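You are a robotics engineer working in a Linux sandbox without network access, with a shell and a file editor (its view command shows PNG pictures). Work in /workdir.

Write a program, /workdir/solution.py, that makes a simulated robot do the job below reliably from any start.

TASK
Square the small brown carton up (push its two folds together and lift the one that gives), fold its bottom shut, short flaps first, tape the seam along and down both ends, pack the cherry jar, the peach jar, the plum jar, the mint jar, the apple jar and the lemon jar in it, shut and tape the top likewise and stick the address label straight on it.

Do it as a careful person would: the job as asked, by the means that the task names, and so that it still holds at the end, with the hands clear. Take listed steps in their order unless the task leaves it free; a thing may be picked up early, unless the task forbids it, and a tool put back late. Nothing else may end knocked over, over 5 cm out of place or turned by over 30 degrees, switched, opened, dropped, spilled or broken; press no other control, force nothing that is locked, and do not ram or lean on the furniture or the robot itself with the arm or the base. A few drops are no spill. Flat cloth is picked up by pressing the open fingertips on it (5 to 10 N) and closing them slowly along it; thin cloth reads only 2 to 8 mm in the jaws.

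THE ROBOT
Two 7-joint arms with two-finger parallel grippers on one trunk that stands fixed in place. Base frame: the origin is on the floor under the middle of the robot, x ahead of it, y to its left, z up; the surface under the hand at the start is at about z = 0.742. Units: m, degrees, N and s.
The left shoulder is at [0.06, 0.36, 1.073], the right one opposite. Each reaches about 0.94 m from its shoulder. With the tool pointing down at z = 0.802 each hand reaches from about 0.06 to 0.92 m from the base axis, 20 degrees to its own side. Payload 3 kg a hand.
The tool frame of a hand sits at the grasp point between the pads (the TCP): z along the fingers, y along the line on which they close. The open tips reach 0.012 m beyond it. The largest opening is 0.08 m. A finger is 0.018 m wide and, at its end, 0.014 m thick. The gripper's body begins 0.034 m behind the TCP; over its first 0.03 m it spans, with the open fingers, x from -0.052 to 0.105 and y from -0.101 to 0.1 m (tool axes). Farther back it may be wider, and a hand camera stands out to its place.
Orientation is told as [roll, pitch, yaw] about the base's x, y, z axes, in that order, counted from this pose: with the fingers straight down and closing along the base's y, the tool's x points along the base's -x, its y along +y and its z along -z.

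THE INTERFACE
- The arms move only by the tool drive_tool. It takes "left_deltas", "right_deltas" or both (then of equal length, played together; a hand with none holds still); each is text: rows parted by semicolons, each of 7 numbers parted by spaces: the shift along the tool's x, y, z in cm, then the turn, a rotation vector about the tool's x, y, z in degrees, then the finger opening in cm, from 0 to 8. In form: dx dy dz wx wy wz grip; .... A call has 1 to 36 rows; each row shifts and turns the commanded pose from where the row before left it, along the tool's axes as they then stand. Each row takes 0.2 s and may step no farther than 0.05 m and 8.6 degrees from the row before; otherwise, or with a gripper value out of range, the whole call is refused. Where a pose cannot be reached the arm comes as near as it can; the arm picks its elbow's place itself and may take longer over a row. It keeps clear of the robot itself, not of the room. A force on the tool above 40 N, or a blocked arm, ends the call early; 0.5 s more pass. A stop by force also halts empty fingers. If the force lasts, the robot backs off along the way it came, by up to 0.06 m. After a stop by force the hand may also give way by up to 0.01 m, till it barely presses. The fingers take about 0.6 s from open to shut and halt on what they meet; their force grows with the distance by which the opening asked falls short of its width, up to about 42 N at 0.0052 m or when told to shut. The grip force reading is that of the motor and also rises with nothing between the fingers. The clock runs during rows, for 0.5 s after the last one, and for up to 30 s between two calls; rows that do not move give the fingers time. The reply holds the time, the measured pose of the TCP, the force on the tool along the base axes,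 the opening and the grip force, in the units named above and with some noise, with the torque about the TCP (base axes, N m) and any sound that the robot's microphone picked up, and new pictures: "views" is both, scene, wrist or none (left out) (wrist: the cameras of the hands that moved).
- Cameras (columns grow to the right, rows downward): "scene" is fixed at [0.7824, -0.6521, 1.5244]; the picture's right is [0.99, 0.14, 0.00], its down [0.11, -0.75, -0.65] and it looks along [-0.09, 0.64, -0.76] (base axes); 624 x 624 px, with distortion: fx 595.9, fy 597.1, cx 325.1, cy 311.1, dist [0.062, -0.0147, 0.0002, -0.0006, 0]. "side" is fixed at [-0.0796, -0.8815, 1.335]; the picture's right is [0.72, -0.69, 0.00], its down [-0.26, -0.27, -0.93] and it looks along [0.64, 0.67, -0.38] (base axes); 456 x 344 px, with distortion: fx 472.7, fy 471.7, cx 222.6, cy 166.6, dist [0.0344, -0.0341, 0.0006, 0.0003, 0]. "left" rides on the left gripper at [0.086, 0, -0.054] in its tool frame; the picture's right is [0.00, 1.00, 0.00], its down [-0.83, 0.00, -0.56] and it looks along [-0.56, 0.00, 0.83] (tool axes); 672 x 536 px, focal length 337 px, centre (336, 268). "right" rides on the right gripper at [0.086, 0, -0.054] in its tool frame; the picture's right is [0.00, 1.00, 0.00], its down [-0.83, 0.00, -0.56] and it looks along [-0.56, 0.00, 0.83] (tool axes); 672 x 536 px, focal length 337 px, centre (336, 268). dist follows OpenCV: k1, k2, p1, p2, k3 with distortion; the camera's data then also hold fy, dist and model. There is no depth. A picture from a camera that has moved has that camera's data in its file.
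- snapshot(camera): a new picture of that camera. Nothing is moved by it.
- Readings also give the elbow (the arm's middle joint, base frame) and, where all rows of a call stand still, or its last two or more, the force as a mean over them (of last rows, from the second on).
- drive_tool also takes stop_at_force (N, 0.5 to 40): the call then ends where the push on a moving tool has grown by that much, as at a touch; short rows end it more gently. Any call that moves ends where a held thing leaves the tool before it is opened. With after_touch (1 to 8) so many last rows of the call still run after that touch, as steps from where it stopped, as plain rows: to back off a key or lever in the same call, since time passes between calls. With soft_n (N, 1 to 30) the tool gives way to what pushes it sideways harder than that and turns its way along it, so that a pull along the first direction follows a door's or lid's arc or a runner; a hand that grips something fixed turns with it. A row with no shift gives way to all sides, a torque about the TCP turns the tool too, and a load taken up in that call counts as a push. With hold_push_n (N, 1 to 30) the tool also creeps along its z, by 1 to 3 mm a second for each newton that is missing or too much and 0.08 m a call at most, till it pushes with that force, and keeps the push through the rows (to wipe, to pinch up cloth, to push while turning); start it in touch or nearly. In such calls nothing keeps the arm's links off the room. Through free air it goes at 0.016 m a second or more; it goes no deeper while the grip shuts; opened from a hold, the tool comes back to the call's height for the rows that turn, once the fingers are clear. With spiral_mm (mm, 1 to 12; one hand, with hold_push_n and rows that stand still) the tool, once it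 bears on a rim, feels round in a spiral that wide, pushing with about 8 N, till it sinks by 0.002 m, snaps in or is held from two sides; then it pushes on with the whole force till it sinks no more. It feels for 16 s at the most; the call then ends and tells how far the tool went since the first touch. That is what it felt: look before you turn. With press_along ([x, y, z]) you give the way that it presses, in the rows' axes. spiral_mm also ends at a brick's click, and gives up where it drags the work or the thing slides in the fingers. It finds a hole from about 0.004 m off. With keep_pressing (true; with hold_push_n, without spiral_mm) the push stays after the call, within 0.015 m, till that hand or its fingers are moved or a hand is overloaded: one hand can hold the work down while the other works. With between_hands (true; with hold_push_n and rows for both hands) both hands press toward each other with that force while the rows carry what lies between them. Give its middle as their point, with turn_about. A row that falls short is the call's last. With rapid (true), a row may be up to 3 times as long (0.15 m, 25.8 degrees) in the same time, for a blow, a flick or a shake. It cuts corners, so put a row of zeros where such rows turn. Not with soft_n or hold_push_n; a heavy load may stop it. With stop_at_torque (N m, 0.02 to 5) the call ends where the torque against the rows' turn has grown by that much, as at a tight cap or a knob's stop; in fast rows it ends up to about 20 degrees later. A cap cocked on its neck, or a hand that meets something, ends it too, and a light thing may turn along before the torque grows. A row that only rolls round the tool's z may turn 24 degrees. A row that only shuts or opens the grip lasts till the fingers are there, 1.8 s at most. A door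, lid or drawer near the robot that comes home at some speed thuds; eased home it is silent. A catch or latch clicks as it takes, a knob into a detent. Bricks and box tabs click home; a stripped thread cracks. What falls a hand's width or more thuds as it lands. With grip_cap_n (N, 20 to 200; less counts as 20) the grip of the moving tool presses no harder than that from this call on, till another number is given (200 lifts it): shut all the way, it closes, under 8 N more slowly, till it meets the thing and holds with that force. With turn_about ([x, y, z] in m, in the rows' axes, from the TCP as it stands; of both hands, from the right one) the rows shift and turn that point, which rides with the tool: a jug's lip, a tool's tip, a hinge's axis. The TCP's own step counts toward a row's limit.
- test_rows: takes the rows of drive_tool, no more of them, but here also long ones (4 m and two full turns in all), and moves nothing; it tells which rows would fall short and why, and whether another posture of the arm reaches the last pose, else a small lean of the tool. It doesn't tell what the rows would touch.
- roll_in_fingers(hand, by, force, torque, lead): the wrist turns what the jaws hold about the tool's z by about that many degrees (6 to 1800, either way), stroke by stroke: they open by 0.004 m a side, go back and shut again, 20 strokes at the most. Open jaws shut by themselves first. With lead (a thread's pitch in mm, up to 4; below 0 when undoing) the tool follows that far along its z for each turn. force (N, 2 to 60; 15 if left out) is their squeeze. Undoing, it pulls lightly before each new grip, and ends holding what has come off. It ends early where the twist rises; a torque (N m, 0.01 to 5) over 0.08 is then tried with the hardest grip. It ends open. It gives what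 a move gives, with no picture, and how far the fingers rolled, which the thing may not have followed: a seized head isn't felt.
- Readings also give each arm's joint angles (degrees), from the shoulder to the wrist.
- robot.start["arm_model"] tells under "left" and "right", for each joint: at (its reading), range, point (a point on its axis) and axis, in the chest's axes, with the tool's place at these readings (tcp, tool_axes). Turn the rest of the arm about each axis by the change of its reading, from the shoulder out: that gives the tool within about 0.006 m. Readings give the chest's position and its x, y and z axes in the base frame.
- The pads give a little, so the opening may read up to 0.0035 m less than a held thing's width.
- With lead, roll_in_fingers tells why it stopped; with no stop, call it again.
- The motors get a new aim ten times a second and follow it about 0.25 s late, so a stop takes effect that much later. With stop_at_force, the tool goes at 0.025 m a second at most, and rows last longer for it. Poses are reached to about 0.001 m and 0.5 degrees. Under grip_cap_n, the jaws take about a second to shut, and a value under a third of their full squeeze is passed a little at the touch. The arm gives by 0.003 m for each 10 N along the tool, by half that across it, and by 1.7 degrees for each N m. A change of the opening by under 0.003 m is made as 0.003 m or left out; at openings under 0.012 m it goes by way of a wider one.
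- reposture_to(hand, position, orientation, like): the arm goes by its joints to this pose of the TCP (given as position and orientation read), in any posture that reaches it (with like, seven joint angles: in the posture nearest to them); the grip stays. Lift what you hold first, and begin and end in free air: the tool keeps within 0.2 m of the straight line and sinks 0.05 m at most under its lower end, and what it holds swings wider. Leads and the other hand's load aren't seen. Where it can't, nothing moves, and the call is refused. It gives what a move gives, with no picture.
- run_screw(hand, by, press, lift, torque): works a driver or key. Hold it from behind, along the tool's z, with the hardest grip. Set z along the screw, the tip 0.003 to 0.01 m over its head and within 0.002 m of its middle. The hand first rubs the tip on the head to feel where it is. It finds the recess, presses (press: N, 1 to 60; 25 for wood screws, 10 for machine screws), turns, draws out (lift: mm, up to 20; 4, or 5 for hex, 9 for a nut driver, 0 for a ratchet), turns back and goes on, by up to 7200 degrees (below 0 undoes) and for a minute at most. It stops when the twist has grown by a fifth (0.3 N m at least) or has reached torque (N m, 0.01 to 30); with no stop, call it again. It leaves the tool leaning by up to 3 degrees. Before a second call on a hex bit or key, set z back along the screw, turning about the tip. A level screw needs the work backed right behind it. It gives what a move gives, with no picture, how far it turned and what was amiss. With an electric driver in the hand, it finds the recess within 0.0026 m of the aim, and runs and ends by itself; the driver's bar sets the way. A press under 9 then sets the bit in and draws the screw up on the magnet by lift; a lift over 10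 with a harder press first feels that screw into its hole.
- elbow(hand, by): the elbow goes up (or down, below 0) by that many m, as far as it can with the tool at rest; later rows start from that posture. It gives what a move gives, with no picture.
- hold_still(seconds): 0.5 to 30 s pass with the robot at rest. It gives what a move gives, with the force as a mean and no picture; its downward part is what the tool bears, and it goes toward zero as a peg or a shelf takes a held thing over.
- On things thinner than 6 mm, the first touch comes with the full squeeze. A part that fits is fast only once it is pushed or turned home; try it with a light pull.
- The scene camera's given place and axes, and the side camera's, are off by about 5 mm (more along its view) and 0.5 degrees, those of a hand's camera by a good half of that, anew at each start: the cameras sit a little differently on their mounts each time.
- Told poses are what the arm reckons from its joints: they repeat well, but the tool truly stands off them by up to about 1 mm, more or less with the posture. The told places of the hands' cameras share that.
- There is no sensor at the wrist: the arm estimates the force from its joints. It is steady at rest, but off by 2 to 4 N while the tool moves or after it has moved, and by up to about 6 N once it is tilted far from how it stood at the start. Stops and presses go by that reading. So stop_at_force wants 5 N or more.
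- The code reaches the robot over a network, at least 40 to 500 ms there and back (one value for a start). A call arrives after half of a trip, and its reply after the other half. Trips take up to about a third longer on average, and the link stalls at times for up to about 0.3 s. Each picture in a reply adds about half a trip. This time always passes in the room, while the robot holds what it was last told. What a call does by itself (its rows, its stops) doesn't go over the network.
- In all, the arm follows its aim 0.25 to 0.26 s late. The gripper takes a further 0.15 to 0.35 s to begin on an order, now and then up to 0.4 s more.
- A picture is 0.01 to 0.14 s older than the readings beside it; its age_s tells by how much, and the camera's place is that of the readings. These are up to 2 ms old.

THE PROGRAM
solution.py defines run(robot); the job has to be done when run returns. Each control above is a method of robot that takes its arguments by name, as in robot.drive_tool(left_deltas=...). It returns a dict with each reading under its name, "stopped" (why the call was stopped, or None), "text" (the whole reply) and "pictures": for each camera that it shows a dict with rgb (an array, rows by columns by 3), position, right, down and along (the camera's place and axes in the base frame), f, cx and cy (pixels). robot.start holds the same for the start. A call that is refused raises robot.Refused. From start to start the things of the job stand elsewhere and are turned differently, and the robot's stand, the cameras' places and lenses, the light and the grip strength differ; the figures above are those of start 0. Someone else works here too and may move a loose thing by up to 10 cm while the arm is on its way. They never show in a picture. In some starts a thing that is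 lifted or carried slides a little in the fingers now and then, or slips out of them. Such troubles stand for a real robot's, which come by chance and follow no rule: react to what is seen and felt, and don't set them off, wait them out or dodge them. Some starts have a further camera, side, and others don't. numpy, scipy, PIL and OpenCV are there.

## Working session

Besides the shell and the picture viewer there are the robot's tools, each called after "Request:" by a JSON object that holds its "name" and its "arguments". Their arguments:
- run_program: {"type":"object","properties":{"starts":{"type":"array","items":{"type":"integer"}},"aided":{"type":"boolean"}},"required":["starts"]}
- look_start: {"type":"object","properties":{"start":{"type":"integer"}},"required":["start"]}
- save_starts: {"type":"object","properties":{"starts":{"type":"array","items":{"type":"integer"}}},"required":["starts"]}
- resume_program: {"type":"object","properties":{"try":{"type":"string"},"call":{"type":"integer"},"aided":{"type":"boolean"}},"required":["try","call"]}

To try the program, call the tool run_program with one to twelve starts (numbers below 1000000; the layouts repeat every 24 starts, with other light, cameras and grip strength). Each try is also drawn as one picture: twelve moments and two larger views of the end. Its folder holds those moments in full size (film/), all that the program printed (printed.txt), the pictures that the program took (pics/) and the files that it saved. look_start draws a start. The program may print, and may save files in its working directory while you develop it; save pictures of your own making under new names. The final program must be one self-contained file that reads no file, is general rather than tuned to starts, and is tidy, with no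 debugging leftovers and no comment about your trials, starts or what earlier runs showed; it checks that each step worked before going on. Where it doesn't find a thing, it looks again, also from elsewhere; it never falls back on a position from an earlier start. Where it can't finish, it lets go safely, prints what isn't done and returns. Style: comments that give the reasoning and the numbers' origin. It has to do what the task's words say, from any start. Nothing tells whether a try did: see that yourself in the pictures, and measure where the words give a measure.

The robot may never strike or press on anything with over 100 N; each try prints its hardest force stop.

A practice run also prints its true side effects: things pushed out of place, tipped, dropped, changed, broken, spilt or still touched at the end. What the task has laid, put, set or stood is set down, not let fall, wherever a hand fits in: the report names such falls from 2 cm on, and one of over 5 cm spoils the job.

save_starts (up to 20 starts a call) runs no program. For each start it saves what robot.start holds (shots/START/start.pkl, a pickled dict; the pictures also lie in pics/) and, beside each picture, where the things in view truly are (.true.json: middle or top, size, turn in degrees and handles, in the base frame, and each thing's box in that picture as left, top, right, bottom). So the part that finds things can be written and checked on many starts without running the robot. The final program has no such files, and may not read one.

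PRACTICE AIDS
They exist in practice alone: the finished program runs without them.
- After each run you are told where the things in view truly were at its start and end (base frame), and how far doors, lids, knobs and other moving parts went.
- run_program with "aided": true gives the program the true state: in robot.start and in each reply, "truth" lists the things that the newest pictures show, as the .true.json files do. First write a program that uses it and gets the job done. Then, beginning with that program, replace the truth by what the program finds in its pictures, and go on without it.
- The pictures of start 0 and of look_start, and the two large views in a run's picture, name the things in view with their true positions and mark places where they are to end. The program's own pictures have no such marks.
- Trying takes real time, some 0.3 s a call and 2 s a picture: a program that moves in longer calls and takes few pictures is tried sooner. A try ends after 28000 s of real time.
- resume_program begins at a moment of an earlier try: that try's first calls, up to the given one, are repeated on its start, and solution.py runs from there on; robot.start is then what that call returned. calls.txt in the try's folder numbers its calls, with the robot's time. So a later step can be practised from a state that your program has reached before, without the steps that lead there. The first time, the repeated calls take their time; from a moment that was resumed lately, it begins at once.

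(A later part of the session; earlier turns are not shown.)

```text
truly, at the start (base frame, m): small brown carton middle [0.71, 0.195, 0.744], turned -90.0 degrees; cherry jar middle [0.604, 0.365, 0.77], turned 150.0 degrees; small brown carton inside top [0.67, 0.195, 0.82], turned -90.0 degrees; peach jar middle [0.727, 0.365, 0.77], turned -98.0 degrees; plum jar middle [0.809, 0.365, 0.77], turned -91.0 degrees; mint jar middle [0.887, -0.178, 0.77], turned 158.0 degrees; apple jar middle [0.645, -0.244, 0.77], turned 108.0 degrees; lemon jar middle [0.569, -0.163, 0.77], turned 123.0 degrees; address label middle [0.76, -0.245, 0.817], turned -90.0 degrees; label feeder middle [0.786, -0.245, 0.779], turned -90.0 degrees; small brown carton right bottom flap middle [0.63, 0.015, 0.746], turned to -0.0 degrees (shut 90.0, open 0.0); small brown carton left bottom flap middle [0.63, 0.225, 0.75], turned to 0.0 degrees (shut 90.0, open 0.0); small brown carton back bottom flap middle [0.626, 0.045, 0.753], turned to 0.0 degrees (shut 90.0, open 0.0); small brown carton front bottom flap middle [0.626, 0.195, 0.744], turned to 0.0 degrees (shut 90.0, open 0.0); small brown carton right wall middle [0.71, 0.015, 0.746], turned to 2.0 degrees (shut 90.0, open 0.0); small brown carton back wall middle [0.71, 0.045, 0.753], turned to 178.0 degrees (shut 90.0, open 0.0)
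truly, at the end (base frame, m): small brown carton middle [0.642, -0.039, 0.789], turned -160.0 degrees; cherry jar middle [0.62, 0.007, 0.773], turned 44.0 degrees; small brown carton inside top [0.616, 0.033, 0.75], turned -160.0 degrees; peach jar middle [0.602, 0.058, 0.773], turned -136.0 degrees; plum jar middle [0.643, 0.098, 0.777], turned -76.0 degrees; mint jar middle [0.665, 0.037, 0.777], turned 47.0 degrees; apple jar middle [0.583, -0.03, 0.777], turned -59.0 degrees; lemon jar middle [0.561, 0.031, 0.777], turned -43.0 degrees; address label middle [0.626, 0.002, 0.837], turned -70.0 degrees; label feeder middle [0.786, -0.245, 0.779], turned -90.0 degrees; red tape gun middle [0.767, 0.497, 0.771], turned 9.0 degrees; small brown carton back wall middle [0.587, 0.105, 0.789], turned to 91.1 degrees (shut 90.0, open 0.0); small brown carton back top flap middle [0.6, 0.069, 0.835], turned to 90.2 degrees (shut 90.0, open 0.0); small brown carton front top flap middle [0.629, -0.003, 0.835], turned to 90.2 degrees (shut 90.0, open 0.0); small brown carton right top flap middle [0.55, 0.01, 0.831], turned to 89.8 degrees (shut 90.0, open 0.0); small brown carton right wall middle [0.514, -0.003, 0.789], turned to 88.9 degrees (shut 90.0, open 0.0)
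truly, parts that move: small brown carton right bottom flap turns from 90 (shut) to 0 (open) degrees: -0 at the start, -0 to 108.9 on the way, 89.7 at the end; small brown carton left bottom flap turns from 90 (shut) to 0 (open) degrees: 0 at the start, 0 to 109.3 on the way, 89.7 at the end; small brown carton back bottom flap turns from 90 (shut) to 0 (open) degrees: 0 at the start, -150.9 to 90.3 on the way, 90 at the end; small brown carton front bottom flap turns from 90 (shut) to 0 (open) degrees: 0 at the start, -147.5 to 90.3 on the way, 90 at the end; small brown carton right wall turns from 90 (shut) to 0 (open) degrees: 2 at the start, 2 to 135 on the way, 88.9 at the end; small brown carton back wall turns from 90 (shut) to 0 (open) degrees: 178 at the start, 45 to 178 on the way, 91.1 at the end; small brown carton left wall turns from 90 (shut) to 0 (open) degrees: 2 at the start, 2 to 135 on the way, 88.9 at the end; small brown carton left top flap turns from 90 (shut) to 0 (open) degrees: 0 at the start, -0.9 to 101.9 on the way, 89.8 at the end

start 115: the program ran to its end; ended at 993 s after 561 calls; force stops 0; side effects: none; picture: runs/083_start115/film.png
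truly, at the start (base frame, m): small brown carton middle [0.659, 0.08, 0.744], turned -93.0 degrees; cherry jar middle [0.656, 0.253, 0.77], turned 75.0 degrees; small brown carton inside top [0.62, 0.082, 0.82], turned -93.0 degrees; peach jar middle [0.755, 0.27, 0.77], turned -137.0 degrees; plum jar middle [0.895, 0.249, 0.77], turned 172.0 degrees; mint jar middle [0.591, -0.202, 0.77], turned -74.0 degrees; apple jar middle [0.689, -0.201, 0.77], turned 47.0 degrees; lemon jar middle [0.779, -0.286, 0.77], turned -161.0 degrees; address label middle [0.892, -0.333, 0.817], turned -64.0 degrees; small brown carton right wall middle [0.649, -0.1, 0.746], turned to 2.0 degrees (shut 90.0, open 0.0); small brown carton right bottom flap middle [0.569, -0.095, 0.746], turned to -0.0 degrees (shut 90.0, open 0.0); small brown carton left bottom flap middle [0.581, 0.114, 0.75], turned to 0.0 degrees (shut 90.0, open 0.0); small brown carton back wall middle [0.651, -0.07, 0.753], turned to 178.0 degrees (shut 90.0, open 0.0); small brown carton right top flap middle [0.729, -0.105, 0.746], turned to -0.0 degrees (shut 90.0, open 0.0); small brown carton back bottom flap middle [0.567, -0.065, 0.753], turned to 0.0 degrees (shut 90.0, open 0.0); small brown carton left wall middle [0.661, 0.11, 0.75], turned to 2.0 degrees (shut 90.0, open 0.0)
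truly, at the end (base frame, m): small brown carton middle [0.638, -0.048, 0.789], turned -160.0 degrees; cherry jar middle [0.622, -0.003, 0.773], turned 93.0 degrees; small brown carton inside top [0.613, 0.024, 0.75], turned -160.0 degrees; peach jar middle [0.603, 0.047, 0.773], turned -114.0 degrees; plum jar middle [0.644, 0.085, 0.777], turned -36.0 degrees; mint jar middle [0.665, 0.024, 0.777], turned -108.0 degrees; apple jar middle [0.584, -0.041, 0.777], turned -168.0 degrees; lemon jar middle [0.564, 0.021, 0.777], turned 33.0 degrees; address label middle [0.623, -0.009, 0.837], turned -69.0 degrees; small brown carton back top flap middle [0.6, 0.061, 0.835], turned to 90.2 degrees (shut 90.0, open 0.0); small brown carton back wall middle [0.587, 0.097, 0.789], turned to 90.0 degrees (shut 90.0, open 0.0); small brown carton left top flap middle [0.677, 0.047, 0.831], turned to 89.9 degrees (shut 90.0, open 0.0); red tape gun middle [0.801, 0.426, 0.771], turned -12.0 degrees; small brown carton front top flap middle [0.626, -0.012, 0.835], turned to 90.2 degrees (shut 90.0, open 0.0); small brown carton right top flap middle [0.548, 0.001, 0.831], turned to 89.9 degrees (shut 90.0, open 0.0); small brown carton right wall middle [0.512, -0.012, 0.789], turned to 90.0 degrees (shut 90.0, open 0.0)
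truly, parts that move: small brown carton right wall turns from 90 (shut) to 0 (open) degrees: 2 at the start, 2 to 135 on the way, 90 at the end; small brown carton right bottom flap turns from 90 (shut) to 0 (open) degrees: -0 at the start, -0 to 108.8 on the way, 89.7 at the end; small brown carton left bottom flap turns from 90 (shut) to 0 (open) degrees: 0 at the start, 0 to 110.1 on the way, 89.7 at the end; small brown carton back wall turns from 90 (shut) to 0 (open) degrees: 178 at the start, 45 to 178 on the way, 90 at the end; small brown carton right top flap turns from 90 (shut) to 0 (open) degrees: -0 at the start, -0 to 104.1 on the way, 89.9 at the end; small brown carton back bottom flap turns from 90 (shut) to 0 (open) degrees: 0 at the start, -149.4 to 90.3 on the way, 90 at the end; small brown carton left wall turns from 90 (shut) to 0 (open) degrees: 2 at the start, 2 to 135 on the way, 90 at the end; small brown carton left top flap turns from 90 (shut) to 0 (open) degrees: 0 at the start, -1.2 to 101.8 on the way, 89.9 at the end

start 116: the program ran to its end; ended at 745 s after 424 calls; force stops 1, the hardest at 40 N; side effects: none; picture: runs/083_start116/film.png
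truly, at the start (base frame, m): cherry jar middle [0.628, 0.261, 0.77], turned 161.0 degrees; small brown carton inside top [0.679, 0.086, 0.82], turned -97.0 degrees; peach jar middle [0.729, 0.295, 0.77], turned -90.0 degrees; plum jar middle [0.823, 0.292, 0.77], turned -84.0 degrees; mint jar middle [0.674, -0.364, 0.77], turned 160.0 degrees; apple jar middle [0.633, -0.207, 0.77], turned 70.0 degrees; lemon jar middle [0.755, -0.215, 0.77], turned -62.0 degrees; address label middle [0.757, -0.335, 0.817], turned -90.0 degrees; label feeder middle [0.783, -0.335, 0.779], turned -90.0 degrees; small brown carton right bottom flap middle [0.618, -0.088, 0.746], turned to -0.0 degrees (shut 90.0, open 0.0); small brown carton right wall middle [0.697, -0.098, 0.746], turned to 2.0 degrees (shut 90.0, open 0.0); small brown carton back bottom flap middle [0.618, -0.058, 0.753], turned to 0.0 degrees (shut 90.0, open 0.0); small brown carton back wall middle [0.701, -0.068, 0.753], turned to 178.0 degrees (shut 90.0, open 0.0); small brown carton right top flap middle [0.777, -0.107, 0.746], turned to -0.0 degrees (shut 90.0, open 0.0); small brown carton left bottom flap middle [0.643, 0.121, 0.75], turned to 0.0 degrees (shut 90.0, open 0.0); small brown carton back top flap middle [0.784, -0.078, 0.753], turned to 0.0 degrees (shut 90.0, open 0.0)
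truly, at the end (base frame, m): small brown carton middle [0.638, -0.044, 0.789], turned -160.0 degrees; cherry jar middle [0.621, 0.003, 0.773], turned -166.0 degrees; small brown carton inside top [0.611, 0.028, 0.75], turned -160.0 degrees; peach jar middle [0.602, 0.053, 0.773], turned -152.0 degrees; plum jar middle [0.642, 0.092, 0.777], turned -59.0 degrees; apple jar middle [0.582, -0.037, 0.777], turned -127.0 degrees; lemon jar middle [0.56, 0.025, 0.777], turned 89.0 degrees; address label middle [0.757, -0.335, 0.817], turned -90.0 degrees; small brown carton front top flap middle [0.631, -0.027, 0.869], turned to 28.5 degrees (shut 90.0, open 0.0); small brown carton back top flap middle [0.59, 0.083, 0.869], turned to 27.4 degrees (shut 90.0, open 0.0); small brown carton left top flap middle [0.675, 0.052, 0.835], turned to 84.1 degrees (shut 90.0, open 0.0); small brown carton right top flap middle [0.546, 0.004, 0.835], turned to 84.4 degrees (shut 90.0, open 0.0); small brown carton left wall middle [0.711, 0.065, 0.789], turned to 90.0 degrees (shut 90.0, open 0.0); small brown carton back wall middle [0.584, 0.1, 0.789], turned to 90.0 degrees (shut 90.0, open 0.0); red tape gun middle [0.776, 0.438, 0.771], turned 0.0 degrees; small brown carton right wall middle [0.511, -0.009, 0.789], turned to 90.0 degrees (shut 90.0, open 0.0)
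truly, parts that move: small brown carton right bottom flap turns from 90 (shut) to 0 (open) degrees: -0 at the start, -0 to 109 on the way, 89.7 at the end; small brown carton right wall turns from 90 (shut) to 0 (open) degrees: 2 at the start, 2 to 135 on the way, 90 at the end; small brown carton back bottom flap turns from 90 (shut) to 0 (open) degrees: 0 at the start, -148.9 to 90.3 on the way, 90 at the end; small brown carton back wall turns from 90 (shut) to 0 (open) degrees: 178 at the start, 45 to 178 on the way, 90 at the end; small brown carton right top flap turns from 90 (shut) to 0 (open) degrees: -0 at the start, -0 to 103.9 on the way, 84.4 at the end; small brown carton left bottom flap turns from 90 (shut) to 0 (open) degrees: 0 at the start, 0 to 109.5 on the way, 89.7 at the end; small brown carton back top flap turns from 90 (shut) to 0 (open) degrees: 0 at the start, -149.8 to 90.3 on the way, 27.4 at the end; small brown carton left wall turns from 90 (shut) to 0 (open) degrees: 2 at the start, 2 to 135 on the way, 90 at the end

start 117: the program ran to its end; ended at 948 s after 538 calls; force stops 0; side effects: none; picture: runs/083_start117/film.png
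truly, at the start (base frame, m): small brown carton middle [0.71, 0.195, 0.744], turned -90.0 degrees; cherry jar middle [0.625, 0.345, 0.77], turned -127.0 degrees; small brown carton inside top [0.67, 0.195, 0.82], turned -90.0 degrees; peach jar middle [0.727, 0.365, 0.77], turned -98.0 degrees; plum jar middle [0.809, 0.365, 0.77], turned -91.0 degrees; mint jar middle [0.622, -0.149, 0.77], turned 130.0 degrees; apple jar middle [0.613, -0.232, 0.77], turned 102.0 degrees; lemon jar middle [0.731, -0.11, 0.77], turned 94.0 degrees; address label middle [0.76, -0.245, 0.817], turned -90.0 degrees; small brown carton left bottom flap middle [0.63, 0.225, 0.75], turned to 0.0 degrees (shut 90.0, open 0.0); small brown carton front bottom flap middle [0.626, 0.195, 0.744], turned to 0.0 degrees (shut 90.0, open 0.0); small brown carton left wall middle [0.71, 0.225, 0.75], turned to 2.0 degrees (shut 90.0, open 0.0); small brown carton back bottom flap middle [0.626, 0.045, 0.753], turned to 0.0 degrees (shut 90.0, open 0.0); label feeder middle [0.786, -0.245, 0.779], turned -90.0 degrees; small brown carton right bottom flap middle [0.63, 0.015, 0.746], turned to -0.0 degrees (shut 90.0, open 0.0); small brown carton left top flap middle [0.79, 0.225, 0.75], turned to 0.0 degrees (shut 90.0, open 0.0)
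truly, at the end (base frame, m): small brown carton middle [0.632, -0.044, 0.789], turned -161.0 degrees; cherry jar middle [0.621, 0.007, 0.773], turned 128.0 degrees; small brown carton inside top [0.608, 0.029, 0.75], turned -161.0 degrees; peach jar middle [0.602, 0.058, 0.773], turned -137.0 degrees; plum jar middle [0.643, 0.094, 0.777], turned -82.0 degrees; mint jar middle [0.663, 0.032, 0.777], turned -21.0 degrees; apple jar middle [0.581, -0.03, 0.777], turned -105.0 degrees; lemon jar middle [0.56, 0.031, 0.777], turned -148.0 degrees; address label middle [0.619, -0.004, 0.837], turned -71.0 degrees; label feeder middle [0.786, -0.245, 0.779], turned -90.0 degrees; red tape gun middle [0.762, 0.495, 0.771], turned 9.0 degrees; small brown carton back wall middle [0.584, 0.102, 0.789], turned to 89.9 degrees (shut 90.0, open 0.0); small brown carton back top flap middle [0.596, 0.066, 0.835], turned to 90.2 degrees (shut 90.0, open 0.0); small brown carton front top flap middle [0.62, -0.007, 0.835], turned to 90.2 degrees (shut 90.0, open 0.0); small brown carton right top flap middle [0.543, 0.007, 0.831], turned to 89.9 degrees (shut 90.0, open 0.0); small brown carton right wall middle [0.507, -0.005, 0.789], turned to 90.1 degrees (shut 90.0, open 0.0)
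truly, parts that move: small brown carton left bottom flap turns from 90 (shut) to 0 (open) degrees: 0 at the start, 0 to 109.8 on the way, 89.7 at the end; small brown carton front bottom flap turns from 90 (shut) to 0 (open) degrees: 0 at the start, -148.9 to 90.3 on the way, 90 at the end; small brown carton left wall turns from 90 (shut) to 0 (open) degrees: 2 at the start, 2 to 135 on the way, 90.1 at the end; small brown carton back bottom flap turns from 90 (shut) to 0 (open) degrees: 0 at the start, -149.1 to 90.3 on the way, 90 at the end; small brown carton right bottom flap turns from 90 (shut) to 0 (open) degrees: -0 at the start, -0 to 109.4 on the way, 89.7 at the end; small brown carton left top flap turns from 90 (shut) to 0 (open) degrees: 0 at the start, -1.1 to 102.7 on the way, 89.9 at the end; small brown carton right wall turns from 90 (shut) to 0 (open) degrees: 2 at the start, 2 to 135 on the way, 90.1 at the end; small brown carton right top flap turns from 90 (shut) to 0 (open) degrees: -0 at the start, -0 to 103.9 on the way, 89.9 at the end

start 118: the program ran to its end; ended at 1134 s after 522 calls; force stops 0; side effects: none; picture: runs/083_start118/film.png
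truly, at the start (base frame, m): small brown carton middle [0.717, 0.096, 0.744], turned -91.0 degrees; cherry jar middle [0.606, 0.252, 0.77], turned -53.0 degrees; small brown carton inside top [0.677, 0.097, 0.82], turned -91.0 degrees; peach jar middle [0.68, 0.243, 0.77], turned -95.0 degrees; plum jar middle [0.764, 0.249, 0.77], turned 76.0 degrees; mint jar middle [0.665, -0.329, 0.77], turned -163.0 degrees; apple jar middle [0.703, -0.209, 0.77], turned -83.0 degrees; lemon jar middle [0.633, -0.226, 0.77], turned -171.0 degrees; address label middle [0.841, -0.286, 0.817], turned -96.0 degrees; small brown carton right bottom flap middle [0.634, -0.082, 0.746], turned to -0.0 degrees (shut 90.0, open 0.0); small brown carton back bottom flap middle [0.63, -0.052, 0.753], turned to 0.0 degrees (shut 90.0, open 0.0); small brown carton left bottom flap middle [0.638, 0.128, 0.75], turned to 0.0 degrees (shut 90.0, open 0.0); small brown carton front bottom flap middle [0.633, 0.098, 0.744], turned to 0.0 degrees (shut 90.0, open 0.0); small brown carton right wall middle [0.714, -0.084, 0.746], turned to 2.0 degrees (shut 90.0, open 0.0); small brown carton left wall middle [0.718, 0.127, 0.75], turned to 2.0 degrees (shut 90.0, open 0.0); small brown carton back wall middle [0.714, -0.053, 0.753], turned to 178.0 degrees (shut 90.0, open 0.0)
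truly, at the end (base frame, m): small brown carton middle [0.641, -0.042, 0.789], turned -160.0 degrees; cherry jar middle [0.623, 0.007, 0.773], turned -26.0 degrees; small brown carton inside top [0.614, 0.03, 0.75], turned -160.0 degrees; peach jar middle [0.603, 0.059, 0.773], turned -113.0 degrees; plum jar middle [0.644, 0.096, 0.777], turned 144.0 degrees; mint jar middle [0.665, 0.035, 0.777], turned -146.0 degrees; apple jar middle [0.585, -0.033, 0.777], turned 99.0 degrees; lemon jar middle [0.563, 0.028, 0.777], turned 54.0 degrees; address label middle [0.627, -0.003, 0.837], turned -69.0 degrees; small brown carton back top flap middle [0.599, 0.066, 0.835], turned to 90.2 degrees (shut 90.0, open 0.0); small brown carton back wall middle [0.586, 0.102, 0.789], turned to 90.6 degrees (shut 90.0, open 0.0); red tape gun middle [0.765, 0.412, 0.771], turned -13.0 degrees; small brown carton left top flap middle [0.678, 0.054, 0.831], turned to 89.8 degrees (shut 90.0, open 0.0); small brown carton right top flap middle [0.549, 0.006, 0.831], turned to 89.8 degrees (shut 90.0, open 0.0); small brown carton front top flap middle [0.628, -0.006, 0.835], turned to 90.2 degrees (shut 90.0, open 0.0)
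truly, parts that move: small brown carton right bottom flap turns from 90 (shut) to 0 (open) degrees: -0 at the start, -0 to 110.5 on the way, 89.7 at the end; small brown carton back bottom flap turns from 90 (shut) to 0 (open) degrees: 0 at the start, -148.6 to 90.3 on the way, 90 at the end; small brown carton left bottom flap turns from 90 (shut) to 0 (open) degrees: 0 at the start, 0 to 110 on the way, 89.7 at the end; small brown carton front bottom flap turns from 90 (shut) to 0 (open) degrees: 0 at the start, -149.4 to 90.3 on the way, 90 at the end; small brown carton right wall turns from 90 (shut) to 0 (open) degrees: 2 at the start, 2 to 135 on the way, 89.4 at the end; small brown carton left wall turns from 90 (shut) to 0 (open) degrees: 2 at the start, 2 to 135 on the way, 89.4 at the end; small brown carton back wall turns from 90 (shut) to 0 (open) degrees: 178 at the start, 45 to 178 on the way, 90.6 at the end; small brown carton left top flap turns from 90 (shut) to 0 (open) degrees: 0 at the start, -1.1 to 103.3 on the way, 89.8 at the end

start 119: the program ran to its end; ended at 921 s after 518 calls; force stops 0; side effects: none; picture: runs/083_start119/film.png
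truly, at the start (base frame, m): small brown carton middle [0.71, 0.095, 0.744], turned -90.0 degrees; cherry jar middle [0.607, 0.237, 0.77], turned -176.0 degrees; small brown carton inside top [0.67, 0.095, 0.82], turned -90.0 degrees; peach jar middle [0.727, 0.265, 0.77], turned -98.0 degrees; plum jar middle [0.809, 0.265, 0.77], turned -91.0 degrees; mint jar middle [0.635, -0.288, 0.77], turned -60.0 degrees; apple jar middle [0.727, -0.23, 0.77], turned -77.0 degrees; lemon jar middle [0.809, -0.23, 0.77], turned -100.0 degrees; address label middle [0.76, -0.345, 0.817], turned -90.0 degrees; small brown carton right bottom flap middle [0.63, -0.085, 0.746], turned to -0.0 degrees (shut 90.0, open 0.0); small brown carton back bottom flap middle [0.626, -0.055, 0.753], turned to 0.0 degrees (shut 90.0, open 0.0); small brown carton right wall middle [0.71, -0.086, 0.746], turned to 2.0 degrees (shut 90.0, open 0.0); small brown carton back wall middle [0.71, -0.055, 0.753], turned to 178.0 degrees (shut 90.0, open 0.0); label feeder middle [0.786, -0.345, 0.779], turned -90.0 degrees; small brown carton right top flap middle [0.79, -0.085, 0.746], turned to -0.0 degrees (shut 90.0, open 0.0); small brown carton back top flap middle [0.794, -0.055, 0.753], turned to 0.0 degrees (shut 90.0, open 0.0)
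truly, at the end (base frame, m): small brown carton middle [0.64, -0.046, 0.789], turned -160.0 degrees; cherry jar middle [0.62, 0.001, 0.773], turned -163.0 degrees; small brown carton inside top [0.613, 0.026, 0.75], turned -160.0 degrees; peach jar middle [0.601, 0.052, 0.773], turned -112.0 degrees; plum jar middle [0.64, 0.091, 0.777], turned -59.0 degrees; mint jar middle [0.663, 0.03, 0.777], turned -40.0 degrees; apple jar middle [0.578, -0.037, 0.777], turned 121.0 degrees; lemon jar middle [0.56, 0.025, 0.777], turned 45.0 degrees; address label middle [0.626, -0.006, 0.837], turned -70.0 degrees; small brown carton back top flap middle [0.599, 0.062, 0.835], turned to 90.2 degrees (shut 90.0, open 0.0); small brown carton back wall middle [0.586, 0.098, 0.789], turned to 90.6 degrees (shut 90.0, open 0.0); label feeder middle [0.786, -0.345, 0.779], turned -90.0 degrees; red tape gun middle [0.772, 0.396, 0.771], turned 9.0 degrees; small brown carton left top flap middle [0.677, 0.049, 0.831], turned to 89.9 degrees (shut 90.0, open 0.0); small brown carton front top flap middle [0.626, -0.01, 0.835], turned to 90.2 degrees (shut 90.0, open 0.0); small brown carton right top flap middle [0.548, 0.002, 0.831], turned to 89.9 degrees (shut 90.0, open 0.0)
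truly, parts that move: small brown carton right bottom flap turns from 90 (shut) to 0 (open) degrees: -0 at the start, -0 to 109.9 on the way, 89.7 at the end; small brown carton back bottom flap turns from 90 (shut) to 0 (open) degrees: 0 at the start, -150.2 to 90.3 on the way, 90 at the end; small brown carton right wall turns from 90 (shut) to 0 (open) degrees: 2 at the start, 2 to 135 on the way, 89.4 at the end; small brown carton back wall turns from 90 (shut) to 0 (open) degrees: 178 at the start, 45 to 178 on the way, 90.6 at the end; small brown carton right top flap turns from 90 (shut) to 0 (open) degrees: -0 at the start, -0 to 104 on the way, 89.9 at the end; small brown carton back top flap turns from 90 (shut) to 0 (open) degrees: 0 at the start, -150 to 90.3 on the way, 90.2 at the end; small brown carton left wall turns from 90 (shut) to 0 (open) degrees: 2 at the start, 2 to 135 on the way, 89.4 at the end; small brown carton left bottom flap turns from 90 (shut) to 0 (open) degrees: 0 at the start, 0 to 110 on the way, 89.7 at the end
```

```bash
cd /workdir && ./L -s 083 "TROUBLE|CRASH|END" | cut -c1-220; ls runs | tail -15; wc src/*
```

```text
# 083_start108
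== END OK t 1080
# 083_start109
== END OK t 910
# 083_start110
== END OK t 961
# 083_start111
== END OK t 1045
# 083_start112
== END OK t 987
# 083_start113
== END OK t 998
# 083_start114
== END OK t 1233
# 083_start115
== END OK t 993
# 083_start116
== TROUBLE stopped in row 1 (left hand): the force on the tool passed its limit at 40 N (the readings are from after the  ['tape:1528', 'carry_gun:1399', 'grip_gun:1383', 'set_grip:610', 'go:559', 'together:583', 'note:5
# 083_start117
== END OK t 948
# 083_start118
== END OK t 1133
# 083_start119
== END OK t 921
080_start103
081_start101
082_start97
083_start108
083_start109
083_start110
083_start111
083_start112
083_start113
083_start114
083_start115
083_start116
083_start117
083_start118
083_start119
  102   415  2900 src/a_base.py
  348  2423 17631 src/b_see.py
  188  1159  9612 src/c_arms.py
  113   914  6629 src/d_room.py
  141  1148  7181 src/e_poses.py
  861  5815 48620 src/f_job.py
 1753 11874 92573 total
```

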